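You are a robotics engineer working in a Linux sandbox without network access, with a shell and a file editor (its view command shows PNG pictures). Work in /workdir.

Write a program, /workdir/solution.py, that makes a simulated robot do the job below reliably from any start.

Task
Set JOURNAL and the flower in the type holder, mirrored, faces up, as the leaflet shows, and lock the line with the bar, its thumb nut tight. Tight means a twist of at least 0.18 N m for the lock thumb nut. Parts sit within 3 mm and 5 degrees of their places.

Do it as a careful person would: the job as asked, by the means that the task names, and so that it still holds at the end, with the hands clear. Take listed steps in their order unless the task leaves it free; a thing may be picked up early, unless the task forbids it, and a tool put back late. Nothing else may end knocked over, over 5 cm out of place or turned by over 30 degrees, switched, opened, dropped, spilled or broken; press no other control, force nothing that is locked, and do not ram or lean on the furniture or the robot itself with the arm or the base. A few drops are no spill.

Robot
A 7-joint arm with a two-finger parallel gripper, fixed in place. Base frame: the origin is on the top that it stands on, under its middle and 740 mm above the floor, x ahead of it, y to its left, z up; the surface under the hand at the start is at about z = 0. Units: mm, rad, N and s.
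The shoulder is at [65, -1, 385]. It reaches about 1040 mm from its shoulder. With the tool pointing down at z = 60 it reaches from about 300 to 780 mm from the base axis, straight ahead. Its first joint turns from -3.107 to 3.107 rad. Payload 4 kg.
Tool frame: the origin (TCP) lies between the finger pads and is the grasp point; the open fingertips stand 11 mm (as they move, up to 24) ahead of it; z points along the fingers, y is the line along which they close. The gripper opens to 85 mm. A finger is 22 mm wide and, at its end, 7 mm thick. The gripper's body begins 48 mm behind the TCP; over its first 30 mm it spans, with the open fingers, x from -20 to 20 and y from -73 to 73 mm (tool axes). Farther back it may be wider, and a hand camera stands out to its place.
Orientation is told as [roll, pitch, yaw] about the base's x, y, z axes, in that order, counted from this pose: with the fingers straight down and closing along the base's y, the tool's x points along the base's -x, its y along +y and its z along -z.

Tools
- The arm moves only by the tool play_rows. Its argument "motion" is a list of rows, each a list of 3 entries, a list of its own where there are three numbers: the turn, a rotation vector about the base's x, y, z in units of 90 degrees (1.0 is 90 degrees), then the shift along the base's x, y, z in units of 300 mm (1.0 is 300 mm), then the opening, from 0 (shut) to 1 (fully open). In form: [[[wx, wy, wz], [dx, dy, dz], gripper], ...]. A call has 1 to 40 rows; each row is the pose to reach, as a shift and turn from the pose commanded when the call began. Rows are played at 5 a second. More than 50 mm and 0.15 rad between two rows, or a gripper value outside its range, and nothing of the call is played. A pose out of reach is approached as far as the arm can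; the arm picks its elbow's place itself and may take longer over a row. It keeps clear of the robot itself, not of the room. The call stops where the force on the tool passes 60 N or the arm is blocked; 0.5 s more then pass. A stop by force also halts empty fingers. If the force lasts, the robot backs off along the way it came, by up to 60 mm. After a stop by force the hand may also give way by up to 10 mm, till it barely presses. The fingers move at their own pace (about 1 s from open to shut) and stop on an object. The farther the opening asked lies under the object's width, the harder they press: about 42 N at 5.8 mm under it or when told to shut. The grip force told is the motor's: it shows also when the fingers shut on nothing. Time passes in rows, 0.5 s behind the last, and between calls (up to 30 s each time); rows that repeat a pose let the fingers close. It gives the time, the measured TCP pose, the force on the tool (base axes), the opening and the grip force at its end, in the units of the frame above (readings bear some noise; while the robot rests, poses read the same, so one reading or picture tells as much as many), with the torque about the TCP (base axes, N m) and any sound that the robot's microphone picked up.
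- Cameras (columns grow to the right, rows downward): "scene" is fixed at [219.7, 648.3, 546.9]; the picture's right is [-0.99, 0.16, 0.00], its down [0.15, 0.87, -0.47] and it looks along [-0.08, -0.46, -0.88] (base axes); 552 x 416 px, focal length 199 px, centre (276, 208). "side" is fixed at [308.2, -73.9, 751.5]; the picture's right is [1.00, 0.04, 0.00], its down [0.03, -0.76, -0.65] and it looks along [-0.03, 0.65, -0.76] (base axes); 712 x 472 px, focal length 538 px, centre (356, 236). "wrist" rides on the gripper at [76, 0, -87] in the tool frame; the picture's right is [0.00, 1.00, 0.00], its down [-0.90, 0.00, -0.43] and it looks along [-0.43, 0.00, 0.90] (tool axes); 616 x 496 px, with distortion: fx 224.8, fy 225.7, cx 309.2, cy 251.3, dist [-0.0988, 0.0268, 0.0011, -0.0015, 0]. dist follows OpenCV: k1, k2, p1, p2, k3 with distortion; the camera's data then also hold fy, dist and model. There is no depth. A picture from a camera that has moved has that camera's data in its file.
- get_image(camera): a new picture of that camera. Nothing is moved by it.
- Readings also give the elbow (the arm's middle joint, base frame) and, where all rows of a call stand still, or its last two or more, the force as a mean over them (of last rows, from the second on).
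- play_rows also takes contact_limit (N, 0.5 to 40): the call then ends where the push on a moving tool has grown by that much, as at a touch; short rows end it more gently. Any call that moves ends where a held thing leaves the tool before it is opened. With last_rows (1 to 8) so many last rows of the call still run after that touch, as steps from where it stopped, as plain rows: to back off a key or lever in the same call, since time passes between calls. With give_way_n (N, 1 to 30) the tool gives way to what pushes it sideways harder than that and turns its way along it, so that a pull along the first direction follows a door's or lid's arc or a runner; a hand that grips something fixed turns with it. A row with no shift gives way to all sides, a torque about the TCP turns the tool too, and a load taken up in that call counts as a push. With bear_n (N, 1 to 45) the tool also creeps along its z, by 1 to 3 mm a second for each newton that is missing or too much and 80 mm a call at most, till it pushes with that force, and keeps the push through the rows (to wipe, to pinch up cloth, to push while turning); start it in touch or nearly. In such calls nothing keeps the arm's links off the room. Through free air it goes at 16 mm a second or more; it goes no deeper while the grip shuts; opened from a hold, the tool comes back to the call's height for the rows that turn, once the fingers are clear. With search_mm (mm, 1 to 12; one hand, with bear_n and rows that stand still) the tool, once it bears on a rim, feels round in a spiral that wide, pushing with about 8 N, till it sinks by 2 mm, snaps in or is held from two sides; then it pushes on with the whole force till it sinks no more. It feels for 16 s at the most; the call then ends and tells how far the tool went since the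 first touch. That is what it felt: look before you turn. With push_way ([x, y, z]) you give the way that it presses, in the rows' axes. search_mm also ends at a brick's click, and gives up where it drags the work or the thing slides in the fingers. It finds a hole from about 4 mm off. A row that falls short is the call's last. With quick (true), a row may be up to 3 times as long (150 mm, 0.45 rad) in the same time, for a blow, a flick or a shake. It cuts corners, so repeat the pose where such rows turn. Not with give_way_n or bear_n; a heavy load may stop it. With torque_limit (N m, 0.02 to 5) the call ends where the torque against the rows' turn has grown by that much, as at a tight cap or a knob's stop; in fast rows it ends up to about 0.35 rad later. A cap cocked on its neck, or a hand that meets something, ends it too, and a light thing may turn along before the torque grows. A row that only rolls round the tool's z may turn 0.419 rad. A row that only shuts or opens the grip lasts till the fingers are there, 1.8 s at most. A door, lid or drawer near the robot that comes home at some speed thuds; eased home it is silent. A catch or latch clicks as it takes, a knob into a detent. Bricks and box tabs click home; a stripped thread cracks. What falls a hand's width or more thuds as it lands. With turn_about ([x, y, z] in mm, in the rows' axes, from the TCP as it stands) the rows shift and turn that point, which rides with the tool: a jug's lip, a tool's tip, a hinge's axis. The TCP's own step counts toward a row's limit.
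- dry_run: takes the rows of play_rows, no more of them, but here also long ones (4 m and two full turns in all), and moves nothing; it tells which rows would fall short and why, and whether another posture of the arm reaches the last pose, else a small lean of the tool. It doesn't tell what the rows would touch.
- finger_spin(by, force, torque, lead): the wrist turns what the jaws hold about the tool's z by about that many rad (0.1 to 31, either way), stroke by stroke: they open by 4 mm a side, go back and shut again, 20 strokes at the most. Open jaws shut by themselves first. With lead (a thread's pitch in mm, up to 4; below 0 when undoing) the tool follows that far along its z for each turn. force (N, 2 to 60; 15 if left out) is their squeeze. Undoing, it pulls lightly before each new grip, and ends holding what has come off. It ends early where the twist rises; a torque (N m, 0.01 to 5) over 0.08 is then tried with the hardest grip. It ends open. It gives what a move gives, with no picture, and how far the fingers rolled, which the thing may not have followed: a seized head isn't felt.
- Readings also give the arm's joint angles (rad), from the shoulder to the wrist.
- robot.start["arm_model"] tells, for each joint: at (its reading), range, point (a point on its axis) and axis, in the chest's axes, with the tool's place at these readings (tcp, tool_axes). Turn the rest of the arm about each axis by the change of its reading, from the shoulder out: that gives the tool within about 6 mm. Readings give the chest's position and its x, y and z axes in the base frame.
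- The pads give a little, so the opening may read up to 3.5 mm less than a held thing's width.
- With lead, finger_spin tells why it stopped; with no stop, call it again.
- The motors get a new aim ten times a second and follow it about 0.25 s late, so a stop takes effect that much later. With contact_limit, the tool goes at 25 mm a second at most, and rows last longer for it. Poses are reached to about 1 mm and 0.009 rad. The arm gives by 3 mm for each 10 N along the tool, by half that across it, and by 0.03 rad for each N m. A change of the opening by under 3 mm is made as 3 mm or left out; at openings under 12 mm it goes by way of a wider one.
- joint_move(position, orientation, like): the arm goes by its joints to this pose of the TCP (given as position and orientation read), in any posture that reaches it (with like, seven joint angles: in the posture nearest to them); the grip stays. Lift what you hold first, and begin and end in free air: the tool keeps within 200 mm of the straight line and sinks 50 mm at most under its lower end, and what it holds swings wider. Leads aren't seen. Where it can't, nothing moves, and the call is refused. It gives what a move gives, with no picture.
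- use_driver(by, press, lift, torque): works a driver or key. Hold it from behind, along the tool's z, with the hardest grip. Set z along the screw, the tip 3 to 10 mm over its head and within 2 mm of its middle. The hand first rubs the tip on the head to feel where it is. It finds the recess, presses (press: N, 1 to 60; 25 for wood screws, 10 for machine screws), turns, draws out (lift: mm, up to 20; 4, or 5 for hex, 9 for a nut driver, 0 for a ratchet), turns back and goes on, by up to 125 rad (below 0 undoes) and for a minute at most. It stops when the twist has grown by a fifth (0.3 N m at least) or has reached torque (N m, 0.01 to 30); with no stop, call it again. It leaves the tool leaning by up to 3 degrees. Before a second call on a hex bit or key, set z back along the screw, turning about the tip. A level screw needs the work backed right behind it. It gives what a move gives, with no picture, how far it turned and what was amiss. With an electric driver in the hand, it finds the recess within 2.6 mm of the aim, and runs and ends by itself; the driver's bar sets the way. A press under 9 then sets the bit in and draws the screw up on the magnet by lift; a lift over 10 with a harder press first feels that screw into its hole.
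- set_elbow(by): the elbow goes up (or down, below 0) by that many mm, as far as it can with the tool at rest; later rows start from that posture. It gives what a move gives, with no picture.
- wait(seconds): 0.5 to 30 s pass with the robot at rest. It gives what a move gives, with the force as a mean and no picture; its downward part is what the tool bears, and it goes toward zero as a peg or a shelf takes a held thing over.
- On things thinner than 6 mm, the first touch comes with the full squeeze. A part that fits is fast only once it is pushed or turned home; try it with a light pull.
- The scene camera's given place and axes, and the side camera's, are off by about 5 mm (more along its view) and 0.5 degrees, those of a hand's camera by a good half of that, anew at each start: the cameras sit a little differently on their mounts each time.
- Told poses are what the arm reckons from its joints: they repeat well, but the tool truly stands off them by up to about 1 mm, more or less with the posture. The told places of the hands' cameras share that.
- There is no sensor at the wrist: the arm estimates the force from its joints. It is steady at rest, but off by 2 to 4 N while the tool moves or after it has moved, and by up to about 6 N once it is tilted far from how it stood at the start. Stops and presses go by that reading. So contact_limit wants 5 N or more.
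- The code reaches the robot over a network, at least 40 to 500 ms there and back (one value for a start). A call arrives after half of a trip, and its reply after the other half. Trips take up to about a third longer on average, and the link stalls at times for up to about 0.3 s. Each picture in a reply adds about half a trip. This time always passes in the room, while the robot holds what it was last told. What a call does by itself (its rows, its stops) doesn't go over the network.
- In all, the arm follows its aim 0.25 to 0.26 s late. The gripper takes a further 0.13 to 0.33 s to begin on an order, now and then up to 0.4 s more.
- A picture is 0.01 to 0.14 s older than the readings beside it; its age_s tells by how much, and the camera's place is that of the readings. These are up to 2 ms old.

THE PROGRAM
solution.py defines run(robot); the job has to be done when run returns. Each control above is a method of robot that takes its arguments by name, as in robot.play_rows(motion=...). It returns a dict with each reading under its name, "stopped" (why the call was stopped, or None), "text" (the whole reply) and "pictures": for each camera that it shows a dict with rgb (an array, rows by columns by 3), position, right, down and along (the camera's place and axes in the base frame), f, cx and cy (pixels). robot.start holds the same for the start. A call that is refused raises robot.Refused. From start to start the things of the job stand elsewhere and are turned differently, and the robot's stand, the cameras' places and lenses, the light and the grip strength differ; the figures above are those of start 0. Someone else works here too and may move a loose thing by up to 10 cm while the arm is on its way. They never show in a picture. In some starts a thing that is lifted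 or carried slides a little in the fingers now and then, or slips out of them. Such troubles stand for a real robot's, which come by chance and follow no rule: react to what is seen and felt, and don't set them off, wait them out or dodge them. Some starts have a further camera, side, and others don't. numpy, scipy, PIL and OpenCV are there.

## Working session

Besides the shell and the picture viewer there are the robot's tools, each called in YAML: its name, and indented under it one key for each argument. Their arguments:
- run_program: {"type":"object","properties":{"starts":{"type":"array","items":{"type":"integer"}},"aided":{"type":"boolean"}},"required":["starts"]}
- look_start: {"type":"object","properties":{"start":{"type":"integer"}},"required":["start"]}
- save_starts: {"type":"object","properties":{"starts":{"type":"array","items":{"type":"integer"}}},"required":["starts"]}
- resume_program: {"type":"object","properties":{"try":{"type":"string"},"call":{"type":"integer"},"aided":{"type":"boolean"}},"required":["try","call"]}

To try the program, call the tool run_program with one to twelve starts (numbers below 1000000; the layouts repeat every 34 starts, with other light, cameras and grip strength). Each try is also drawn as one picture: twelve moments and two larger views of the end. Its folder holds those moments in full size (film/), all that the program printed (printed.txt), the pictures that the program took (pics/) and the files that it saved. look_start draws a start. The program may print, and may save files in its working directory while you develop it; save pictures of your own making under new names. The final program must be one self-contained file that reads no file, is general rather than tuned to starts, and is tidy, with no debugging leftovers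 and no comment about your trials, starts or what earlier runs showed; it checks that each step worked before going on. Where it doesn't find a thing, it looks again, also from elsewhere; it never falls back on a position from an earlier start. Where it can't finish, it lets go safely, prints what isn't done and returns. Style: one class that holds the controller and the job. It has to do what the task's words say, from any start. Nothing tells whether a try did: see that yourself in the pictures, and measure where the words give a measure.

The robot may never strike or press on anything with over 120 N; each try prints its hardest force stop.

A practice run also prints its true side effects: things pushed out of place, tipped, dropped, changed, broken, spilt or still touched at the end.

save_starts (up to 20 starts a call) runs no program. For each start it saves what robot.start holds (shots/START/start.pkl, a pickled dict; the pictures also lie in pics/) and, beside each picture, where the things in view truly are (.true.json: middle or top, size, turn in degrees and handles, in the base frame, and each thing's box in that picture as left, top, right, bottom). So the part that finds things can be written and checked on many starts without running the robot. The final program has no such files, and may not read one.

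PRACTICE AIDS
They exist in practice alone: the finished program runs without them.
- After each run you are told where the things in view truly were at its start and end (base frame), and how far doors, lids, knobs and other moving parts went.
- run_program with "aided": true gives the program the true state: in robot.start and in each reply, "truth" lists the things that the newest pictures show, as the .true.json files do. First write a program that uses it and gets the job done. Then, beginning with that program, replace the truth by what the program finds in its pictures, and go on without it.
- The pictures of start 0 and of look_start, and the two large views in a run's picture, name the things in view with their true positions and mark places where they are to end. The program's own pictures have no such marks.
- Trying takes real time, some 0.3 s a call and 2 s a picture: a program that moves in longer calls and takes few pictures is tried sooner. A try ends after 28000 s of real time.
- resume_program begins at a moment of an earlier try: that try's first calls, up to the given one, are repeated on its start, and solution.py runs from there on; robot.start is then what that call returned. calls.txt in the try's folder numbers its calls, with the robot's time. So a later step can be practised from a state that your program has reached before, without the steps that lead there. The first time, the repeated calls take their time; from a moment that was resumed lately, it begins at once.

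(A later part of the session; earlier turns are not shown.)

```bash
cd /workdir && sed -n 420,960p core.py
```

```text
        frame = near @ spun(turn)
        pattern = render(shape, (inv(frame) @ view.camera)[:3, 3], step)
        flat, seen = flatten(view, image, frame @ shift(z=shape.level), np.array(shape.half) + reach, step)
        score = cv2.matchTemplate(flat, pattern, cv2.TM_CCOEFF_NORMED)
        h, w = pattern.shape[0] // 2, pattern.shape[1] // 2
        score[cv2.blur(seen.astype(np.float32), pattern.shape[1::-1])[h:-h, w:-w] < 0.9] = -1
        for _ in range(count):
            row, column = np.unravel_index(score.argmax(), score.shape)
            offset = shift((column - score.shape[1] // 2) * step, (row - score.shape[0] // 2) * step)
            found.append(Record(score=score[row, column], pose=frame @ offset))
            cv2.circle(score, (int(column), int(row)), min(h, w) * 2, -1, -1)
    best = []
    for f in sorted(found, key=lambda f: -f.score):
        if len(best) < count and all(distance(f.pose, b.pose) > 2 * min(shape.half) for b in best):
            best.append(f)
    return best


def refine(views, shape, near, freedom, step=0.5):
    """Polishes a match; freedom tells by how much it may shift and turn about the middle of its top."""
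    freedom = np.array(freedom, float)
    free, top = freedom > 0, near @ shift(z=shape.level)
    images = [softened(view, shape, near, step) for view in views]

    def unit(image):
        image = (image - image.mean((0, 1))).ravel().astype(float)
        return image / (norm(image) + 1e-9)

    def plane(x):
        change = np.zeros(6)
        change[free] = x * freedom[free]
        return top @ pose(change[:3], change[3:])

    def residuals(x):
        return np.concatenate([unit(flatten(view, image, plane(x), shape.half, step)[0]) - pattern
                               for view, image, pattern in zip(views, images, patterns)] + [0.02 * x])

    def slopes(x):
        return np.array([residuals(x + e) - residuals(x - e) for e in 0.03 * np.eye(len(x))]).T / 0.06

    x = np.zeros(free.sum())
    for _ in range(2):
        eyes = [(inv(plane(x)) @ view.camera)[:3, 3] + (0, 0, shape.level) for view in views]
        patterns = [unit(render(shape, eye, step)) for eye in eyes]
        fit = least_squares(residuals, x, slopes, max_nfev=12, xtol=1e-3, ftol=1e-4)
        x = fit.x
    return Record(score=1 - fit.cost / len(views), pose=plane(x) @ shift(z=-shape.level))


def or_by_face(views, name, found):
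    """The match of a part, or else that of its letter or hole alone, which its surroundings do not disturb."""
    if name not in FACES:
        return found
    top = refine(views, FACES[name], found.pose, (1, 1, 0, 0, 0, 0.1))
    top.score -= 0.1 * (name in TYPES)
    return best_of([found, top])


def spot_holder(view):
    """The likeliest pose of the holder in a view from high up."""
    rough = match(view, HOLDER, shift(*view.camera[:2, 3]), 500, 7, degrees(0, 175, 7.5), 3)
    turns = np.r_[degrees(-8, 8, 2), degrees(172, 188, 2)]
    found = [match(view, HOLDER, f.pose, 40, 2.5, turns)[0] for f in rough]
    return max(found, key=lambda f: f.score * (250 < norm(f.pose[:2, 3]) < 800))


def brass_spots(view, near, reach, table):
    """Places on the table, round the point near, above which brass shows."""
    flat, seen = flatten(view, view.tint[..., 1], shift(*near[:2, 3], 22), (reach, reach), 2)
    brass = cv2.GaussianBlur(flat, (0, 0), 2) - table[1]
    peaks = np.argwhere((brass == maximum_filter(brass, 9)) & (brass > 0.2) & seen)
    return [shift(*(near[:2, 3] + 2 * peak[::-1] - reach)) for peak in peaks]


def read_types(view, spots):
    """The poses, by name, of the types that stand at these spots."""
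    found = []
    for spot in spots:
        guesses = [(name, match(view, SHAPES[name], spot, 15, 0.9, degrees(0, 345, 15))[0]) for name in TYPES]
        for name, guess in sorted(guesses, key=lambda g: -g[1].score)[:3]:
            whole = refine([view], SHAPES[name], guess.pose, (3, 3, 0, 0, 0, 0.3), 0.8)
            letter = refine([view], FACES[name], whole.pose, (1, 1, 0, 0, 0, 0.1), 0.8)
            found.append(((whole.score + letter.score) / 2, name, whole.pose))
    types = {}
    for score, name, place in sorted(found, key=lambda f: -f[0]):
        if score > 0.7 and name not in types and all(distance(place, other) > 10 for other in types.values()):
            types[name] = place
    return types


def face_to_front(views, shape, place, table, like):
    """The pose of a type on its side with its less brassy end toward +x; in doubt, turned like another pose."""
    length, width, tall = shape.size

    def brassiness(way):
        end = way @ pose((length / 2, 0, tall / 2), (0, np.pi / 2, 0))
        view = max(views, key=lambda v: (inv(end) @ v.camera)[2, 3])
        if (inv(end) @ view.camera)[2, 3] < 60:
            return 0.5
        tints = flatten(view, view.tint, end, (tall / 2 - 2, width / 2 - 2), 0.5)[0] - table
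        return np.percentile(tints @ (1, 0.5, 0), 35)

    return min((place, place @ spun(np.pi)), key=lambda way: brassiness(way) - 0.02 * way[:3, 0] @ like[:3, 0])


def without_wood(view, table):
    """A view with all that is redder than the table painted out; beside wood the nut is too faint to be matched."""
    wood = maximum_filter(cv2.GaussianBlur(view.tint[..., 0], (0, 0), 0.8), 3) > table[0] + 0.05
    return Record(**dict(vars(view), tint=np.where(wood[..., None], np.float32(table), view.tint)))


def stands_out(view, name, place, table):
    """Whether the middle of a part at that place differs from the table as it should; the nut mirrors the room."""
    top = flatten(view, view.tint[..., 1], place @ shift(z=SHAPES[name].level), (5, 5), 1)[0]
    return (np.median(top) - table[1]) / SHAPES[name].blobs[0][1][1] > (0.2 if "nut" in name else 0.55)


def holder_edges():
    """Points, outward normals and signs of the change in brightness on the holder's outline, label and screws."""
    points, normals, signs = [], [], []
    outline, label = (-119.55, 119.55, -34.6, 34.6, 27.5, 1), (26, 100.3, -31.2, -18.9, 28.1, -1)
    for x0, x1, y0, y1, z, sign in (outline, label):
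        corners = np.array([[x0, y0, z], [x1, y0, z], [x1, y1, z], [x0, y1, z]])
        for a, b in zip(corners, np.roll(corners, -1, 0)):
            length = norm(b - a)
            count = int(1.3 * np.sqrt(length))
            points.append(a + np.outer(np.linspace(3, length - 3, count), (b - a) / length))
            normals.append(np.tile(np.cross(b - a, (0, 0, 1)) / length, (count, 1)))
            signs += [sign] * count
    for x, y, z in box((-107.05, 107.05), (-25, 25), (29.2,)):
        points.append(ring(3.76, z, x, y, 12))
        normals.append(ring(1, 0, count=12))
        signs += [0] * 12
    return np.vstack(points), np.vstack(normals), np.array(signs)


def find_edges(view, camera, points, normals, signs, reach):
    """For each point the strongest edge within reach pixels along its normal: pixel, direction, whether found."""
    pixels = project(view, points, camera)
    along = project(view, points + 0.1 * np.cross(normals, (0, 0, 1)), camera) - pixels
    across = along[:, ::-1] * [1, -1] / norm(along, axis=1, keepdims=True)
    across *= np.sign(((project(view, points + normals, camera) - pixels) * across).sum(1, keepdims=True))
    steps = np.arange(-reach - 0.5, reach + 0.51, 0.25)
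    u, v = np.moveaxis(pixels[:, None] + steps[:, None] * across[:, None], -1, 0)
    image = cv2.GaussianBlur(view.rgb.astype(np.float32), (0, 0), 0.5)
    profile = np.stack([map_coordinates(image[..., k], [v, u], order=3) for k in range(3)], -1)
    change, steps = profile[:, 4:] - profile[:, :-4], steps[2:-2]
    slope = norm(change, axis=-1) * (change[..., 1] * signs[:, None] >= 0)
    peaks = slope[:, 1:-1] * (slope[:, 1:-1] >= slope[:, :-2]) * (slope[:, 1:-1] > slope[:, 2:])
    best = (peaks * np.exp(-(steps[1:-1] / reach) ** 2)).argmax(1)
    a, b, c = (slope[np.arange(len(points)), best + k] for k in range(3))
    offset = steps[best + 1] + 0.125 * (a - c) / np.minimum(a - 2 * b + c, -1e-6)
    return pixels + offset[:, None] * across, across, clear_of_hand(view, pixels) & (peaks.max(1) > 12)


def fit_holder(views, holder):
    """Fits the holder's pose and the error of the camera's mount to edges; also gives the share that agree."""
    points, normals, signs = holder_edges()
    spread = np.r_[20, 20, 0.5, 0.1, [5] * 3, [0.008] * 3, ([0.4] * 3 + [0.001] * 3) * len(views)]

    def unpack(x):
        x = x * spread
        mount = pose(x[4:7], x[7:10])
        cameras = [v.told @ mount @ pose(e[:3], e[3:]) for v, e in zip(views, x[10:].reshape(-1, 6))]
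        return holder @ upright(x[:3], x[3]), mount, cameras

    def misses(x):
        frame, _, cameras = unpack(x)
        return np.concatenate([((project(v, apply(frame, points[ok]), camera) - pixels[ok]) * across[ok]).sum(1)
                               for v, camera, (pixels, across, ok) in zip(views, cameras, edges)])

    def residuals(x):
        r = misses(x) / (0.15 * reach)
        return np.r_[np.sign(r) * np.sqrt(2 * np.log1p(r * r / 2)), x]

    x = np.zeros(len(spread))
    for reach in (18, 9, 4, 2.5, 1.5):
        frame, _, cameras = unpack(x)
        edges = [find_edges(v, camera, apply(frame, points), normals @ frame[:3, :3].T, signs, reach)
                 for v, camera in zip(views, cameras)]
        for _, _, ok in edges:
            ok &= (signs > 0) | (reach < 5)
        x = least_squares(residuals, x, max_nfev=10).x
    frame, mount, _ = unpack(x)
    return frame, mount, (abs(misses(x)) < 0.6).sum() / (len(views) * len(points))


# ---------------------------------------------------------------- the controller and the job


class Failure(Exception):
    """The job cannot go on."""


class Slip(Exception):
    """The part has left the fingers."""


class Blocked(Exception):
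    """The held part could not be taken where it was meant to go."""


class Typesetter:
    """Moves the arm, keeps track of what lies where, and does the job."""

    def __init__(self, robot):
        self.robot = robot
        self.reading = robot.start
        self.tool = self.measured()  # the pose last commanded
        self.grip = 1.0
        self.part = None  # the part last taken
        self.span = 0  # its width between the fingers
        self.held = None  # its pose in the tool's frame while it is held
        self.mount = np.eye(4)  # the camera's told pose in the tool's frame, as a mean over the pictures
        self.mount_error = np.eye(4)
        self.pictures = 0
        self.holder = self.case = None
        self.work_yaw = 0.0  # the way along the holder that suits the wrist
        self.table = np.zeros(3)  # its tint
        self.seen = height_map([], 0) > 0  # a map of what has been in view
        self.bare = self.seen.copy()  # a map of where that was bare table
        self.places = {}  # where each part was last seen
        self.homes = {}  # where each type was first seen
        self.done = set()  # the parts that are in their seats
        self.line_checked = True
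        self.lost = None  # near where something has to be looked for
        self.laid = np.eye(4)  # how a fallen part was last put down
        self.toppled = False  # whether a type has been stood up again: an O may then stand crosswise
        self.dismissed = []  # places where a closer look found nothing to take
        self.doubted = []  # places where a close look did not show the part that was expected
        self.failed = []  # poses of the tool at which a grasp has failed
        self.handled = Counter()  # how often each part has been taken

    # ------------------------------------------------------------ moving and looking

    def measured(self):
        turn = Rotation.from_euler("xyz", self.reading["orientation"]).as_rotvec()
        return pose(self.reading["position"], turn) @ pose(turn=(0, np.pi, 0))

    def rows(self, poses):
        return [[list(turn_of(p @ inv(self.tool)) / (np.pi / 2)), list((p - self.tool)[:3, 3] / 300), self.grip]
                for p in poses]

    def path(self, goals, step):
        """Poses from the tool through the goals; the hand turns the way that keeps the last joint off its ends."""
        poses, start, joint = [], self.tool, self.reading["joint angles"][6]
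        for goal in goals:
            swing = wrist_twist(goal) - joint - wrap(wrist_twist(start) - joint)
            spin = swing + wrap(yaw_of(goal) - yaw_of(start) - swing)
            unspun = goal.copy()
            unspun[:3, :3] = (spun(-spin) @ goal)[:3, :3]
            angle = np.hypot(spin, norm(turn_of(unspun @ inv(start))))
            count = int(max(distance(goal, start) / step, angle / 0.135)) + 1
            for share in np.arange(1, count + 1) / count:
                p = blend(start, unspun, share)
                p[:3, :3] = (spun(share * spin) @ p)[:3, :3]
                poses.append(p)
            start, joint = goal, wrist_twist(goal)
        return poses

    def play(self, poses, **options):
        """One call of rows; tells whether it ran to its end."""
        self.reading = self.robot.play_rows(motion=self.rows(poses), **options)
        stopped = self.reading["stopped"] or "out of reach" in self.reading["text"]
        self.tool = self.measured() if stopped else poses[-1]
        if self.held is not None and self.reading["opening"] < self.span - 5:
            raise Slip
        return not stopped

    def move(self, *goals, step=45, grip=None, **options):
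        """Moves through the goals and tells whether the tool got there."""
        self.grip = self.grip if grip is None else grip
        poses = self.path(goals, step) + [goals[-1]]
        return all(self.play(poses[first:first + 40], **options) for first in range(0, len(poses), 40))

    def feel(self, goal, step=3):
        """A slow move that ends at a touch; tells whether there was one."""
        return not self.move(goal, step=step, contact_limit=6.5)

        self.move(self.tool, grip=min(opening / FULL_OPENING, 1))

    def go(self, *goals, **options):
        """A move through free air. The arm steers round its own stand, and goes back where it meets anything else."""
        start = self.tool
        for attempt in range(4):
            if self.move(*goals, **options) or distance(self.tool, goals[-1]) < 2:
                self.tool = blend(self.tool, self.measured(), 0.25)
                return True
            if "robot's body" not in self.reading["text"]:
                if self.reading["stopped"] and not self.move(start):
                    self.move(start)
                break
            goals = goals[int(np.argmin([distance(goal, self.tool) for goal in goals])):]
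            if attempt % 2:
                self.reading = self.robot.set_elbow(by=-30)
                self.tool = self.measured()
            else:
                corners = apply(ROBOT_PLATE[0], block(*ROBOT_PLATE[1]))[:, :2]
                away = self.tool[:2, 3] - np.clip(self.tool[:2, 3], corners.min(0), corners.max(0))
                aside = shift(*30 * away / max(norm(away), 1))
                goals = [aside @ goal for goal in (self.tool, *goals[:-1])] + [goals[-1]]
        return False

    def travel(self, goal, **options):
        """Takes the empty hand to a pose, over whatever stands on the way."""
        lift = 0
        if self.holder is not None:
            needed, load = self.headroom(None, 280), hand_points(FULL_OPENING * self.grip)
            lift = max(needed(tool, load) for tool in self.path([goal], 10))
        while lift > 0:
            high = [raised(self.tool, lift), raised(goal, lift)]
            if all(255 < stretch(tool) < 728 and tool[2, 3] < 300 for tool in high):
                return self.go(*high, goal, **options)
            lift -= 10
        return self.go(goal, **options)

    def unwind(self, beyond=1.2):
        """Takes the arm back to its usual posture, elbow up, if it has been twisted that far out of it."""
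        def twisted():
            joints = self.reading["joint angles"]
            return max(abs(wrap(joints[6] - wrist_twist(self.tool))), abs(joints[2]), abs(joints[4]) - 0.4) > beyond

        side = bearing(self.holder[:3, 3])
        if twisted():
            self.travel(hand(near_base(side), side + wrist_twist(self.tool)))
        if twisted() and self.tool[2, 3] > 300:
            with suppress(self.robot.Refused):
                self.reading = self.robot.joint_move(
                    position=list(near_base(side)), orientation=[0, 0, wrap(side + np.pi)],
                    like=[side, 0, 0, 2, 0, 1, 0])
                self.tool = self.measured()

    def reachable(self, *goals):
        poses = self.path(goals, 60)
        thinned = poses[::-(len(poses) // 40 + 1)][::-1]
        return "every row is in reach" in self.robot.dry_run(motion=self.rows(thinned))["text"]

    def look(self, between_fingers=False):
        """A view: a picture of the wrist camera with its tints, lens and pose."""
        picture = self.robot.get_image(camera="wrist")["pictures"]["wrist"]
        axes = Rotation.from_matrix(np.array([picture[key] for key in ("right", "down", "along")]).T)
        told = pose(picture["position"], axes.as_rotvec())
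        self.pictures += 1
        self.mount = blend(self.mount, inv(self.measured()) @ told, 1 / self.pictures)
        return Record(rgb=picture["rgb"], tint=np.log(picture["rgb"].astype(np.float32) + 12) @ TINT,
                      told=told, camera=told @ self.mount_error, tool=told @ inv(self.mount),
                      focal=np.array([picture["f"], picture["fy"]]), centre=np.array([picture["cx"], picture["cy"]]),
                      dist=picture["dist"], last_row=400 if between_fingers else 272)

    def view_from(self, tools, berth=90):
        """A view from the easiest of these poses that is within reach and clear of other things, if there is one."""
        needed, load = self.headroom(None, 280, berth), hand_points(FULL_OPENING * self.grip)
        for tool in sorted(tools, key=strain):
            if strain(tool) < 3 and needed(tool, load) <= 0 and self.reachable(tool) and self.travel(tool):
                return self.look()
        return None

    # ------------------------------------------------------------ finding the holder

    def locate_holder(self):
        """Looks round from close to the base until the holder is seen and measured."""
        side, joint = bearing(self.tool[:3, 3]), self.reading["joint angles"][6]
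        self.travel(upright(self.tool[:3, 3], -np.sign(joint)) @ pose(turn=turn_of(self.tool)))
        for swing, yaw in ((0, 0), (0, 0.9), (0, -0.9), (-0.5, -0.9), (0.5, 0.9), (-1.0, -0.9), (1.0, 0.9)):
            self.travel(hand(near_base(side + swing), side + swing + yaw, 0.2))
            found = spot_holder(self.look())
            if found.score > 0.72 and self.measure_holder(found.pose):
                return
        raise Failure("the type holder was not found")

    def measure_holder(self, holder):
        """Measures the holder, and with it the camera's mount, from several sides; tells whether that worked."""
        yaw = yaw_of(holder)
        yaw += np.pi * (abs(wrap(yaw - bearing(holder[:3, 3]))) > 1.7)
        twist = wrap(yaw - bearing(holder[:3, 3]))
        self.travel(hand(holder[:3, 3], yaw) @ shift(-50, 0, -300))
        overview = self.look()
        found = spot_holder(overview)
        if found.score < 0.75 or distance(found.pose, holder) > 40:
            return False
        holder, views = match(overview, HOLDER, found.pose, 6, 1.2, degrees(-2, 2, 0.5))[0].pose, []
        for turn, back, height in ((0, 55, 190), (1.5, 76, 140), (1.5, 76, 110), (-1.5, 76, 110)):
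            turn = np.clip(turn, -2.2 - twist, 2.2 - twist)
            self.travel(hand(apply(holder, (0, -8, 0)), yaw + turn) @ shift(-back, 0, -height))
            views.append(self.look())
        holder, mount_error, agreement = fit_holder(views, holder)
        if agreement < 0.7:
            return False
        self.holder, self.mount_error, self.work_yaw = holder, mount_error, yaw
        overview.camera = overview.told @ mount_error
        self.note_surroundings(overview)
        return True

    def note_surroundings(self, view):
        """Takes the table's tint from beside the holder, and notes the bar and the nut if they show clearly."""
        beside = flatten(view, view.tint, self.holder, (160, 80), 5)[0]
        self.table = np.median(beside[np.r_[:5, -5:0]], (0, 1))
        self.map_table(view)
        for name, turns in (("bar", degrees(0, 170, 10)), ("nut", [0])):
            found = match(view, SHAPES[name], shift(*view.camera[:2, 3]), 420, 2, turns)[0]
            if found.score > 0.82 and self.in_the_open(found.pose):
                self.note(name, found.pose)

    # ------------------------------------------------------------ what lies where

    def in_channel(self, place, within=5):
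        return all(abs((inv(self.holder) @ place)[:2, 3]) < (94, within))

    def level(self, place):
        """The height of what a thing at that place stands on."""
        if all(abs((inv(self.holder) @ place)[:2, 3]) < (119.5, 34.6)):
            return self.holder[2, 3] + (FLOOR if self.in_channel(place, 14) else HOLDER.level)
        return 5 * (self.case is not None and all(abs((inv(self.case) @ place)[:2, 3]) < (100, 82.5)))

    def footing(self, view, spot):
        """Where something stands that was seen as if it stood on the table at a spot."""
        higher = blend(spot, view.camera, 33 / view.camera[2, 3])
        spot = higher if self.level(higher) > 5 else spot
        return shift(*spot[:2, 3], self.level(spot))

    def note(self, name, place):
        """Keeps a part's place. A type that looks the same when turned is taken to stand as it or the others did."""
        (x, y, z), yaw, level = place[:3, 3], yaw_of(place), self.level(place)
        if name in SYMMETRY:
            others = [self.places[n] for n in SPARES if n in self.places and not self.in_channel(place)]
            like = self.places.get(name, (others + [self.holder])[0])
            yaw += SYMMETRY[name] * np.round(wrap(yaw_of(like) - yaw) / SYMMETRY[name])
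        self.places[name] = upright((x, y, z if z > level + 6 else level), yaw)

    def lose(self, name):
        """Has a part looked for anew, first near where it was."""
        self.lost = self.places.pop(name)
        self.done.discard(name)

    def fallen(self):
        return next((name for name in self.places if name in FALLEN), None)

    def seat(self, name):
        """Where a part belongs; for a spare type that is where it was found."""
        return self.homes[name] if name in SPARES else self.holder @ SEATS[name]

    def seated(self, name, slack=1.0):
        """Whether a type is seen in its seat; the oftener it has been slid home, the more the picture is in doubt."""
        off = inv(self.seat(name)) @ self.places[name]
        if name in SPARES:
            return norm(off[:3, 3]) < 25 and abs(yaw_of(off)) < 0.35
        slack = max(slack, min(0.3 + 0.4 * self.handled[name], 1.9))
        return norm(off[:3, 3]) < 1.2 * slack and abs(yaw_of(off)) < 0.07 * slack

    def map_table(self, view):
        """Notes where a view shows bare table; a low one, which may look under things, only adds what is new."""
        flat, seen = flatten(view, cv2.GaussianBlur(view.tint, (0, 0), 1.5), np.eye(4), (MAP_REACH,) * 2, MAP_STEP)
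        bare = binary_opening(seen & (abs(flat - self.table)[..., :2].max(-1) < 0.035), np.ones((5, 5)))
        self.bare |= bare & (~self.seen | (view.camera[2, 3] > 330))
        self.seen |= seen

    def obstacles(self, but):
        """Boxes (frame of the foot, size) round all that is known to stand on the table, but for the named part."""
        boxes = [ROBOT_PLATE] + [(self.holder @ shift(x, y), size) for x, y, size in HOLDER_BOXES]
        boxes += [(self.case @ shift(x, y), size) for x, y, size in CASE_BOXES if self.case is not None]
        return boxes + [(place, SHAPES[name].size) for name, place in self.places.items() if name != but]

    def unknown_heights(self):
        """A map of how high the things may be that are neither bare table nor known; they are taken to be steep."""
        known = height_map(self.obstacles(None), 20) != 0
        unknown = binary_opening(self.seen & ~self.bare & ~known, np.ones((5, 5)))
        inside = distance_transform_edt(unknown) - distance_transform_edt(~unknown)
        return np.minimum(2 * MAP_STEP * (inside + 2), 280)

    def in_the_open(self, spot):
        """Whether a spot is clear of large unknown things."""
        column, row = cells(spot[None, :2, 3])[0]
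        return self.unknown_heights()[row, column] < 65

    # ------------------------------------------------------------ finding the parts

    def without(self, view, names):
        """A view with these parts painted out."""
        tint = view.tint.copy()
        for name in names & set(self.places):
            outline = project(view, apply(self.places[name], block(*SHAPES[name].size, 2)))
            cv2.fillConvexPoly(tint, cv2.convexHull(np.round(outline).astype(np.int32)), self.table.tolist())
        return Record(**dict(vars(view), tint=tint))

    def cleared(self, view, name):
        """A view in which to look for a stray part: without the standing types and all that is set."""
        view = self.without(view, self.done.union(TYPES))
        return without_wood(view, self.table) if name == "nut" else view

    def look_for_case(self):
        """Looks all round the holder for the type case."""
        for turn in (0, 0.9, -0.9, 2, -2):
            centre = self.holder @ spun(turn) @ shift(250)
            at, yaw = apply(centre, (-150, 0, 290)), yaw_of(centre)
            self.travel(hand(at, yaw, 0.3) if abs(wrap(yaw - self.work_yaw)) < 1.5 else hand(at, yaw + np.pi))
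            view = self.look()
            self.map_table(view)
            found = match(view, CASE, centre @ shift(z=-centre[2, 3]), 250, 5, degrees(0, 175, 5))[0]
            if found.score > 0.64:
                if self.case is not None and distance(self.case, found.pose) > 20:
                    self.homes.clear()
                self.case = refine([view], CASE, found.pose, (5, 5, 0, 0, 0, 0.1), 2).pose
                return

    def note_types(self, view, near, reach):
        """Notes the types that stand round a point and forgets those that have gone."""
        spots = brass_spots(self.without(view, self.done & set(LINE)), near, reach, self.table)
        types = read_types(view, filter(self.in_the_open, (self.footing(view, spot) for spot in spots)))
        for name in sorted(set(TYPES) - self.done | set(SPARES), key=lambda n: n in SYMMETRY):
            if name in types:
                self.note(name, types[name])
                self.homes.setdefault(name, self.places[name])
            elif name in self.places and distance(self.places[name], near) < reach - 10:
                if clear_of_hand(view, project(view, apply(self.places[name], block(20, 20, 23)))).all():
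                    del self.places[name]
        self.done -= set(SPARES)
        self.done |= {name for name in SPARES if name in self.places and self.seated(name)}

    def note_nut_on_stud(self, view):
        """Notes the nut if it has dropped onto the stud, where only its hole can be made out."""
        place = raised(self.seat("nut"), 6)
        if match(view, FACES["nut"], place, 2, 0.5, [0])[0].score > 0.75 and self.doubts(place) < 3:
            self.places["nut"] = place

    def suspects(self, view, names, near):
        """Matches of these shapes in a view, each with the spot where the thing would stand, the likeliest first."""
        view, found = self.cleared(view, names[0]), []
        for name in names:
            turns = [0] if name == "nut" else degrees(0, 165, 15)
            for f in match(view, SHAPES[name], shift(*near[:2, 3]), 260, 1.5, turns, 3):
                f.name, f.spot = name, self.footing(view, f.pose)
                if f.score > 0.6 and stands_out(view, name, f.pose, self.table) and self.in_the_open(f.spot):
                    found.append(f)
        return sorted(found, key=lambda f: -f.score)

    def end_views(self, place):
        """Slanting views of the two ends of what lies at a place, as far as the arm can get them."""
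        point = (*place[:2, 3], self.level(place))
        views = [self.view_from(over(point, 95, yaw_of(place) + side * np.pi / 2, 60) @ shift(0, 135 * side * end)
                                for side in (1, -1)) for end in (1, -1)]
```

```bash
cd /workdir && sed -n 960,1459p core.py
```

```text
                                for side in (1, -1)) for end in (1, -1)]
        return [view for view in views if view is not None]

    def inspect(self, names, spot):
        """Looks closely at a spot and notes which of these shapes lies there; tells whether any does."""
        tools = [over(spot[:3, 3], 105, bearing(spot[:3, 3]) + turn) for turn in degrees(-120, 120, 30)]
        above, a_type = self.view_from(tools) or self.view_from(tools, 0), names[0] in FALLEN
        if above is None:
            return False
        if a_type:
            self.note_types(above, spot, 30)
            if any(distance(self.places[name], spot) < 14 for name in TYPES if name in self.places):
                return True
        plain = self.cleared(above, names[0])
        guesses = {name: match(plain, SHAPES[name], spot, 30, 1, [0] if name == "nut" else degrees(0, 170, 10))[0]
                   for name in names}
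        best = best_of(guesses.values())
        views = [above] + (self.end_views(best.pose) if best.score > 0.6 else [])
        level, plain, options = self.level(best.pose), [self.cleared(view, names[0]) for view in views], []
        lifts, turns = (0, 14, 28) if level > 5 else (0,), (0,) if a_type else (0, np.pi)
        for (name, guess), lift, turn in product(guesses.items(), lifts, turns):
            near = upright((*guess.pose[:2, 3], level + lift), yaw_of(guess.pose) + turn)
            found = refine(plain, SHAPES[name], near, (4, 4, 6 * (len(views) > 1), 0, 0, 0.3), 0.8)
            options.append((or_by_face(views, name, found), name))
        found, name = max(options, key=lambda option: option[0].score)
        grounded = -8 < found.pose[2, 3] < (70 if level > 5 else 25)
        if max(found.score, (found.score + best.score) / 2) < 0.66 or not grounded:
            return False
        if name in FALLEN and FALLEN[name].on_side:
            found.pose = face_to_front(views, SHAPES[name], found.pose, self.table, self.laid)
        self.note(name, found.pose)
        return True

    def lookouts(self, name, lost):
        """Points round which a part may lie, the likeliest first, and the side to look from."""
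        if lost is not None:
            yield lost, 0
        if name in TYPES:
            self.look_for_case()
            if self.case is not None:
                yield from ((self.case, 0), (self.case, -1.2))
        inward = upright(SHOULDER, bearing(self.holder[:3, 3])) @ shift(300)
        points = [self.holder, inward, self.holder @ shift(-150, -130), self.holder @ shift(130, -130), lost]
        points += [(self.holder if lost is None else lost) @ shift(x, y) for x, y, _ in ring(190, 0, count=6)]
        for turn in (0, 1.2, -1.2):
            yield from ((point, turn) for point in points + [self.case] if point is not None)
            self.dismissed.clear()

    def search(self, name):
        """Looks for a part until it is seen standing, or something is seen that has fallen over."""
        kind, lost, self.lost = "type" if name in TYPES else name, self.lost, None
        names = [name] * (kind != "type") + [key for key in FALLEN if key[0] == kind]
        for count, (place, turn) in enumerate(self.lookouts(name, lost)):
            near = shift(*place[:2, 3])
            view = self.view_from([over(near[:3, 3], 180, bearing(near[:3, 3]) + turn, 35)])
            if view is None:
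                continue
            self.map_table(view)
            if kind == "type":
                self.note_types(view, near, 150)
            elif kind == "nut":
                self.note_nut_on_stud(view)
            for found in self.suspects(view, names[:2], near):
                wanted = name not in self.places or kind == "type" and any(n not in self.places for n in TYPES)
                if wanted and not close_to(found.spot, self.dismissed):
                    if not self.inspect(names, found.spot):
                        self.dismissed.append(found.spot)
                    if self.fallen():
                        return
                clear = found.name == name and found.score > 0.8 and not self.doubts(found.spot)
                if clear and found.spot[2, 3] <= 5 and name not in self.places:
                    self.note(name, found.pose)
            if name in self.places and (count > 0 or lost is None or all(n in self.places for n in self.homes)):
                return
        raise Failure(f"the {name} was not found")

    def doubts(self, place):
        """How often a close look at a place has not shown the part that was expected there."""
        return sum(close_to(place, [other], 15) for other in self.doubted)

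    def sight(self, name):
        """Measures a part that should lie just below the hand; tells whether it does.

        The bar and the nut match less well close beside other things, so less is asked where they are found again.
        """
        view, near = self.look(between_fingers=True), self.places[name]
        view = without_wood(view, self.table) if name == "nut" else view
        shape = (FACES if name in FACES and self.in_channel(near) else SHAPES)[name]
        rough = match(view, shape, near, 14, 0.7, [0] if name == "nut" else degrees(-24, 24, 8))[0]
        ways = [rough.pose @ spun(turn) for turn in ((0, np.pi) if name == "bar" else (0,))]
        found = best_of(refine([view], shape, way, (3, 3, 0, 0, 0, 0.3 * (name != "nut"))) for way in ways)
        found = or_by_face([view], name, found)
        if found.score < 0.72 - 0.06 * min(self.doubts(near), 2) * (name not in TYPES):
            return False
        self.note(name, found.pose)
        return True

    def check_line(self, slack):
        """Looks over the types that are set; those that seem out of place no longer count as done."""
        self.line_checked = True
        if not self.done & set(LINE):
            return
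        self.travel(over(apply(self.holder, (35, 0, FLOOR)), 110, self.work_yaw, 45))
        view = self.look()
        for name in self.done & set(LINE):
            found = refine([view], FACES[name], self.places[name], (3, 3, 0, 0, 0, 0.2))
            self.note(name, found.pose)
            if found.score < 0.65 or not self.seated(name, slack):
                self.done.discard(name)

    # ------------------------------------------------------------ planning

    def headroom(self, but, highest, berth=0):
        """A function that tells by how much a pose has to be raised to keep some points of the tool clear.

        The berth is kept from what stands behind the holder: the leaflet leans out over the table.
        """
        unknown = self.unknown_heights()
        behind = height_map([(self.holder @ shift(0, 400), (1200, 600, 1))], 0) > 0
        unknown = np.maximum(unknown, maximum_filter(unknown * behind, 2 * berth // MAP_STEP + 1))
        heights = np.maximum(height_map(self.obstacles(but), CLEARANCE), np.minimum(unknown, highest))

        def needed(tool, load):
            points = apply(tool, load)
            column, row = cells(points).T
            return (heights[row, column] - points[:, 2]).max() + CLEARANCE

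        return needed

    def crowding(self, name):
        """A function that rates how near the hand, at a pose and some openings, comes to other things than a part.

        The elbow swings out where the hand leans, so the wrist then has to keep away from the wall behind the holder.
        """
        boxes = [(inv(frame), np.multiply(size, (0.5, 0.5, 1))) for frame, size in self.obstacles(name)]
        heights = self.unknown_heights()

        def rate(tool, *openings):
            points = apply(tool, np.vstack([hand_points(opening) for opening in openings]))
            gaps = np.array([norm(np.maximum(abs(apply(frame, points)) - half, 0), axis=1).min()
                             for frame, half in boxes])
            known = (0.04 * np.maximum(6 - gaps, 0) ** 2 + 5 * (gaps < 0.3)).sum()
            column, row = cells(points).T
            unknown = 0.04 * max(0, (heights[row, column] - points[:, 2]).max())
            behind = apply(inv(self.holder) @ tool, WRIST)[1] + 150 * np.hypot(*tool[:2, 2])
            return known + unknown + 0.02 * max(0, behind - 200)

        return rate

    def rank(self, name, place, options, crowding):
        """The cost and the grasp for each option that is within reach with the part at a place, the easiest first."""
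        ranked = []
        for grasp in options:
            tool = place @ grasp.tool
            at_seat = 0 if name == "nut" or name in FALLEN else strain(self.seat(name) @ grasp.tool)
            grasp.fits = grasp.fits and at_seat < 2
            cost = grasp.cost + strain(tool) + strain(tool @ HOVER) + (at_seat if grasp.fits else 1.5)
            if cost < 10:
                cost += sum(norm(turn_of(tool @ inv(bad))) < 0.2 and distance(tool, bad) < 20 for bad in self.failed)
                ranked.append((cost + crowding(tool, grasp.span, grasp.opening), grasp))
        return sorted(ranked, key=lambda option: option[0])

    def plan(self, name):
        """The easiest grasp that the arm can reach."""
        place = self.places[name]
        options = [grasp for _, grasp in self.rank(name, place, grasps(name), self.crowding(name))]
        if not options:
            raise Failure("a part lies out of reach")
        return next((g for g in options[:40] if self.reachable(place @ g.tool @ HOVER, place @ g.tool)), options[0])

    def free_spot(self, tipped=None):
        """A pose on bare table nearby in which the held part is tipped over, or else can be taken in a fitting way."""
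        name, now, crowding = self.part, self.tool @ self.held, self.crowding(self.part)
        room = MAP_STEP * distance_transform_edt(self.bare & (height_map(self.obstacles(name), 10) == 0))
        y, x = np.indices(room.shape) * MAP_STEP - MAP_REACH
        awkward = np.maximum(abs(np.hypot(x - SHOULDER[0], y) - 450) - 80, 0)
        best = (np.hypot(x - now[0, 3], y - now[1, 3]) + 8 * np.maximum(90 - room, 0) + 10 * awkward).argmin()
        fitting, options = [grasp for grasp in grasps(name) if grasp.fits and grasp.cost == 0], []
        for turn in degrees(0, 345, 15):
            spot = upright((x.flat[best], y.flat[best], 0), turn)
            if tipped is not None:
                options.append((0, spot @ tipped, []))
            else:
                options += [(cost, spot, [spot @ g.tool]) for cost, g in self.rank(name, spot, fitting, crowding)[:1]]
        if not options:
            raise Blocked
        options.sort(key=lambda o: o[0] + strain(self.put(o[1])) + crowding(self.put(o[1]), self.span + 10))
        return next((spot for _, spot, later in options if self.reachable(self.put(spot), *later)), options[0][1])

    # ------------------------------------------------------------ handling a part

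    def pick(self, name, grasp):
        """Takes the part below the hand; tells whether it is held."""
        tool = self.places[name] @ grasp.tool
        if not self.feel(tool @ shift(z=-40), 20) and (not self.feel(tool, 5) or distance(self.tool, tool) < 3):
            self.set_grip(0)
            width = self.reading["opening"]
            as_seen = -3.5 < width - grasp.span < (4 if name in FALLEN else 1.5) and not grasp.rough
            if name == "O" and self.toppled and grasp.span == 17 and width < 16.55:  # it stands crosswise
                self.places[name], grasp.fits = self.places[name] @ spun(np.pi / 2), False
            if as_seen or (grasp.rough or name in FALLEN) and 8 < width < 28:
                grasp.fits &= as_seen
                self.held, self.span, self.part = inv(self.tool) @ self.places[name], width, name
                return True
            self.set_grip(grasp.opening)
        self.move(self.tool @ shift(z=-70))
        return False

    def put(self, place):
        """The pose of the tool that brings the held part to a place."""
        return place @ inv(self.held)

    def carry(self, place, above=None):
        """Takes the held part over a place, just clear of what stands on the way, then to that height above it."""
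        needed, foot, goal = self.headroom(self.part, 70), (self.tool @ self.held)[2, 3], self.put(place)
        load = np.vstack([hand_points(self.span), apply(self.held, block(*SHAPES[self.part].size))])
        height = max(needed(tool, load) + (tool @ self.held)[2, 3] for tool in [self.tool] + self.path([goal], 8))
        height = max(height, foot, self.places[self.part][2, 3] + CLEARANCE)
        goals = [raised(self.tool, height - foot), raised(goal, height - place[2, 3])]
        if above:
            goals.append(raised(goal, above))
        if not self.go(*goals, step=25):
            raise Blocked

    def carry_beside(self, place, divide=0):
        """Takes the held part low to the holder's side near a place; to the far side if it lay beyond the divide."""
        side = np.sign((inv(self.holder) @ self.places[self.part])[1, 3] - divide)
        self.carry(shift(*62 * side * self.holder[:3, 1]) @ place)

    def gauge(self, level=None):
        """Measures how the part sits in the fingers; level is the height of its foot, where a touch has told that."""
        view, shape = self.look(between_fingers=True), IN_HAND[self.part]
        mark = BAR_HOLE if self.part == "bar" else np.eye(4)
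        near = view.tool @ self.held @ mark
        if level is not None:
            near[2, 3] = level
        found = refine([view], shape, match(view, shape, near, 8, 0.5, [0])[0].pose, (3, 1, 0, 0, 0, 0), 0.4)
        if found.score > 0.6:
            self.held[[0, 2], 3] = (inv(view.tool) @ found.pose @ inv(mark))[[0, 2], 3]

    def lower(self, place, beyond=3):
        """Lowers the held part at a place until it touches; gives how far above the place it stopped."""
        self.feel(raised(self.put(place), -beyond))
        height = (self.measured() @ self.held)[2, 3] - place[2, 3]
        self.move(raised(self.put(place), height + 0.2))
        return height

    def let_go(self):
        place, self.held = self.tool @ self.held, None
        self.places[self.part] = upright((*place[:2, 3], self.level(place)), yaw_of(place))
        self.set_grip(self.span + 10)
        self.move(self.tool @ shift(z=-25), raised(self.tool @ shift(z=-25), 50))

    def put_down(self, place):
        self.carry(place, 14)
        self.lower(place, 12)
        self.let_go()

    def put_back(self):
        """Returns the held part to where it was taken, and gives the arm room for another attempt."""
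        try:
            self.put_down(self.places[self.part])
        except Blocked:
            self.drop_off()
        self.unwind(0)

    def drop_off(self):
        """Sets the held part down on whatever lies below it."""
        now = self.tool @ self.held
        self.lower(raised(now, -now[2, 3]))
        self.let_go()
        self.lose(self.part)

    # ------------------------------------------------------------ the types and the bar

    def set_type(self):
        """Stands the held type in the channel and slides it up to the line; tells whether it went in."""
        seat, taken = self.seat(self.part), self.places[self.part]
        off = inv(self.holder) @ taken
        if not self.in_channel(taken) or abs(yaw_of(off)) > 0.2 or off[0, 3] < STUD or off[2, 3] > FLOOR + 3:
            self.carry_beside(seat @ shift(-20), 55)
            self.carry(seat @ shift(-20))
            for side in (0, 1.5, -1.5):
                self.move(raised(self.put(seat @ shift(-20, side)), 17))
                if self.lower(seat @ shift(-20, side)) < 7:
                    break
            else:
                return False
        self.gauge(seat[2, 3])
        out = overhang(self.part, inv(self.held))
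        short = out + 0.7 if out > 0.2 and self.part != LINE[0] else 0  # the fingers must not meet the neighbour
        self.feel(raised(self.put(seat @ shift(-short)), 0.4))
        self.let_go()
        return True

    def onto_stud(self, place, depth, enough):
        """Lowers the held part from the place where its hole meets the tip of the stud; gives how far it sank."""
        if not self.in_channel(self.places[self.part]):
            self.carry_beside(place)
        self.carry(place, 8)
        self.gauge()
        for attempt in range(3):
            self.move(raised(self.put(place), 5))
            sunk = -self.lower(place, depth)
            if sunk < enough and attempt > 0:
                self.play([self.tool] * 3, bear_n=8, search_mm=4)
                self.tool = self.measured()
                sunk = place[2, 3] - (self.tool @ self.held)[2, 3]
            if sunk > enough:
                break
            self.gauge(place[2, 3])
        return sunk

    def set_bar(self):
        """Lays the held bar over the stud; tells whether it went down."""
        if self.onto_stud(raised(self.seat("bar"), STUD_TOP - FLOOR), 23, 14) < 14:
            return False
        self.let_go()
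        self.done.add("bar")
        return True

    # ------------------------------------------------------------ the nut

    def set_nut(self):
        """Puts the held nut on the stud and screws it down; tells whether the thread took it.

        The right way up, it sinks by a few mm. If it slides on further, it is upside down.
        """
        self.held = self.held @ spun(yaw_of(self.tool) - yaw_of(self.tool @ self.held))
        sunk = self.onto_stud(upright(apply(self.holder, (STUD, 0, STUD_TOP)), yaw_of(self.round_nut())), 12, 2)
        if sunk > 9:
            self.part, self.places[NUT_OVERTURNED] = NUT_OVERTURNED, self.places.pop("nut")
        if not 2 < sunk <= 9:
            return False
        self.held, self.places["nut"] = None, self.seat("nut")
        self.screw_down()
        return True

    def screw_down(self):
        """Spins the nut until it is down on the bar and tight; one that binds on the way is backed off first."""
        for _ in range(5):
            why = self.spin(1, 19)
            if "shut on nothing" in why:
                self.move(raised(self.tool, 75))
                self.lose("nut")
                return
            if "no room" in why:
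                self.move(raised(self.tool, 75))
                self.unwind(0)
                self.travel(raised(self.round_nut(), 75))
            elif self.nut_is_down():
                if self.tighten():
                    self.done.add("nut")
                    self.move(raised(self.tool, 75))
                    return
            elif why:
                self.move(self.round_nut(-1))
                self.spin(-1, 3)
            self.move(self.round_nut())
        raise Failure("the thumb nut does not go down tight")

    def round_nut(self, way=1):
        """The pose of the fingers round the nut from which the wrist has room to turn it that way."""
        at = apply(self.holder, (STUD, 0, FLOOR + 38))
        return hand(at, bearing(at) + 1.3 * way)

    def spin(self, way, strokes, force=15):
        """Turns the nut between the fingers, a stroke at a time, until something stops it; tells what that was."""
        for _ in range(strokes):
            self.reading = self.robot.finger_spin(by=2.6 * way, force=force, torque=TIGHT, lead=PITCH * way)
            self.tool, why = self.measured(), self.reading["stopped"] or ""
            self.set_grip(38)
            self.move(self.round_nut(way))
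            if why:
                break
        return why

    def nut_is_down(self):
        """Feels with the shut fingers for the top of the nut."""
        self.move(raised(self.round_nut(), 18))
        self.set_grip(0)
        self.feel(raised(self.round_nut(), 3))
        top = self.measured()[2, 3] - tip_reach(0) - self.seat("nut")[2, 3]
        self.move(raised(self.round_nut(), 18))
        self.set_grip(42)
        return top < SHAPES["nut"].size[2] + 2.5

    def tighten(self):
        """Turns the nut with the hardest grip, the oftener the weaker that is; tells whether it then bears TIGHT."""
        effort = 0
        while effort < 300:
            self.move(self.round_nut())
            self.set_grip(0)
            effort += max(self.reading["gripper_force"], 15)
            self.move(self.round_nut(-1))
            self.set_grip(38)
        self.move(self.round_nut())
        return "rose to the torque" in self.spin(1, 3, force=60)

    # ------------------------------------------------------------ the job

    def handle(self, name, grasp):
        """Takes the held part where it belongs, or puts it down so that it can be taken in a better way."""
        self.handled[name] += 1
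        if name in FALLEN:
            place = self.free_spot(grasp.tipped if grasp.fits else None)
            self.put_down(place)
            self.toppled, self.laid = True, place
            self.lose(name)
            if name == NUT_OVERTURNED and grasp.fits:
                axis = np.arctan2(-place[1, 2], -place[0, 2])
                self.note(NUT_ON_RIM, upright((*apply(place, (0, 0, 6))[:2], 0), axis))
        elif not grasp.fits:
            self.put_down(self.free_spot())
        elif name in SPARES:
            self.put_down(self.homes[name])
        elif not {"bar": self.set_bar, "nut": self.set_nut}.get(name, self.set_type)():
            self.line_checked = False
            self.put_down(self.free_spot())

    def deliver(self, name, grasp):
        """Handles the part just taken; if the way is blocked it goes back, and if it slips it counts as lost."""
        taken = self.tool
        self.failed.clear()
        try:
            try:
                self.handle(name, grasp)
            except Blocked:
                self.failed.append(taken)
                self.put_back()
        except Slip:
            self.places[self.part], self.held, self.line_checked = self.tool @ self.held, None, False
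            self.lose(self.part)

    def miss(self, name, tool):
        """Keeps a failed grasp in mind; what is missed again and again is looked for anew."""
        self.failed.append(tool)
        if name in FALLEN and len(self.failed) % 5 == 0:
            self.dismissed.append(self.places[name])
        if name in FALLEN or len(self.failed) % 3 == 0:
            self.lose(name)

    def step(self, name):
        """Looks at a part from close up and, if it is where it was expected but not in its seat, handles it once."""
        expected, grasp = self.places[name], self.plan(name)
        if not self.travel(expected @ grasp.tool @ HOVER, grip=grasp.opening / FULL_OPENING):
            self.miss(name, expected @ grasp.tool)
        elif name not in FALLEN and not self.sight(name):
            self.lose(name)
            if name in TYPES and close_to(expected, self.doubted[-2:], 15):
                self.places[ASKEW] = expected
            elif self.doubts(expected) >= 2:
                self.dismissed.append(expected)
            self.doubted.append(expected)
        elif name in TYPES and self.seated(name):
            self.done.add(name)
            self.line_checked &= name != LINE[-1]
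        elif distance(expected, self.places[name]) < 6 and abs(yaw_of(inv(expected) @ self.places[name])) < 0.2:
            if self.pick(name, grasp):
                self.deliver(name, grasp)
            else:
                self.miss(name, expected @ grasp.tool)

    def todo(self):
        """The parts that are not in their seats, in the order of the leaflet; then spare types that were upset."""
        return [name for name in list(SEATS) + [n for n in SPARES if n in self.homes] if name not in self.done]

    def work(self):
        self.locate_holder()
        for _ in range(150):
            self.unwind()
            if not self.line_checked and "bar" not in self.done:
                self.check_line(1.7)
            if not self.todo():
                break
            name = self.fallen() or self.todo()[0]
            if name in self.places and (self.lost is None or name in FALLEN):
                self.step(name)
            else:
                self.search(name)
        self.check_line(2.5)

    def run(self):
        """Does the job as far as it goes, lets go, tells what is left and takes the hand clear."""
        try:
            self.work()
        except (Failure, self.robot.Refused, ValueError, cv2.error) as failure:
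            print(f"Stopped: {failure}.")
        with suppress(Slip, self.robot.Refused):
            if self.held is not None:
                self.drop_off()
        self.held = None
        if self.todo():
            print(f"Not in place: {', '.join(self.todo())}.")
        with suppress(self.robot.Refused):
            self.go(over((*self.tool[:2, 3], 220), 0, yaw_of(self.tool), 0))


def run(robot):
    Typesetter(robot).run()
```

```bash
cd /workdir && grep -n -i "drop\|SEARCH\|INSPECT\|Slip\|nut" runs/052_start155/log.txt | cut -c1-170 | head -60; cat runs/052_start155/printed.txt | tail; cat dev_drops.py
```

```text
17:16 pic 7 search
20:19 pic 8 search
23:22 pic 9 inspect<search
24:   INSPECT True [0.98, 0.96, 0.72, 0.72] None None
25:   SEARCH bar (-224.8 65.0 0.0|74.5 t0.0) missing ['J', 'O', 'U', 'R', 'N', 'A', 'L', 'D', 'E', 'T', 'flower'] None
36:FAKE drop bar (-60.4 0.2 70.0|-3.8 t1.2)
41:36 pic 11 search
44:39 pic 12 inspect<search
46:42 pic 13 end_views<inspect
48:45 pic 14 end_views<inspect
49:   INSPECT True [0.86, 0.84, 0.83, 0.78] None None
50:   SEARCH bar (-59.3 0.0 40.0|-0.4 t0.0) missing ['J', 'O', 'U', 'R', 'N', 'A', 'L', 'D', 'E', 'T', 'flower'] None
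67:===== nut
68:   PLAN nut (0.0 0.0 26.6|-45.0 t0.0) fits
71:   SIGHT nut True [0.93, 0.93] (-103.4 -182.1 0.0|0.2 t0.0) TRUE (-103.2 -181.7 0.0|-50.1 t0.0) tilt 0
78:FAKE drop nut (-70.7 -3.9 74.0|112.0 t2.9)
82:72 pic 18 search
85:75 pic 19 search
88:78 pic 20 inspect<search
89:   INSPECT False [0.41, 0.39, 0.31, 0.31] None None
91:81 pic 21 search
94:84 pic 22 search
97:87 pic 23 search
100:90 pic 24 search
103:93 pic 25 search
106:96 pic 26 inspect<search
107:   INSPECT False [0.55, 0.55, 0.52, 0.52] None None
109:99 pic 27 inspect<search
110:   INSPECT False [0.48, 0.48, 0.48, 0.48] None None
112:102 pic 28 search
115:105 pic 29 search
118:108 pic 30 search
121:111 pic 31 search
124:114 pic 32 search
127:117 pic 33 search
130:120 pic 34 search
133:123 pic 35 search
136:126 pic 36 search
139:129 pic 37 search
142:132 pic 38 search
145:135 pic 39 search
148:138 pic 40 inspect<search
149:   INSPECT False [0.37, 0.34, 0.31, 0.31] None None
151:141 pic 41 search
154:144 pic 42 search
157:147 pic 43 search
160:150 pic 44 search
163:153 pic 45 search
166:156 pic 46 inspect<search
167:   INSPECT False [0.36, 0.32, 0.3, 0.3] None None
169:159 pic 47 search
172:162 pic 48 search
175:165 pic 49 search
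178:168 pic 50 search
181:171 pic 51 search
184:174 pic 52 search
187:177 pic 53 inspect<search
188:   INSPECT False [0.58, 0.58, 0.53, 0.53] None None
190:180 pic 54 search
193:183 pic 55 search
Stopped: the nut was not found.
Not in place: nut.

# ======== fake drops
LIMIT = 1100
_go = Typesetter.go
def fgo(self, *goals, **o):
    if not hasattr(self, 'rng'): self.rng = np.random.default_rng(int(abs(self.robot.start['position'][0]) * 10) + SEED); self.dropped = Counter()
    r = self.rng
    if self.held is not None and self.part in DROPS and self.dropped[self.part] < TIMES:
        poses = self.path(goals, 4)
        ok = [k for k, p in enumerate(poses) if abs((inv(self.holder) @ p @ self.held)[1, 3]) < NEAR]
        if ok and r.random() < CHANCE and (NEAR > 100 or self.in_channel(goals[-1] @ self.held)):
            self.dropped[self.part] += 1
            k = int(r.choice(ok))
            self.move(*poses[k % 6:k + 1:6])
            c = (self.tool @ self.held)[:3, 3] + [0, 0, 10]
            turn = (self.tool @ self.held)[:3, :3] @ (r.normal(size=3) * [TILT, TILT, 0.1])
            self.move(shift(*c) @ pose((0, 0, 4), turn) @ shift(*-c) @ self.tool)
            log('FAKE drop', self.part, ps(inv(self.holder) @ self.tool @ self.held))
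            self.move(self.tool, grip=0.45); self.move(self.tool @ shift(z=-15))
            raise Slip
    return _go(self, *goals, **o)
Typesetter.go = fgo
_todo = Typesetter.todo
Typesetter.todo = lambda self: [n for n in _todo(self) if n in SPARES or n in ONLY]
```

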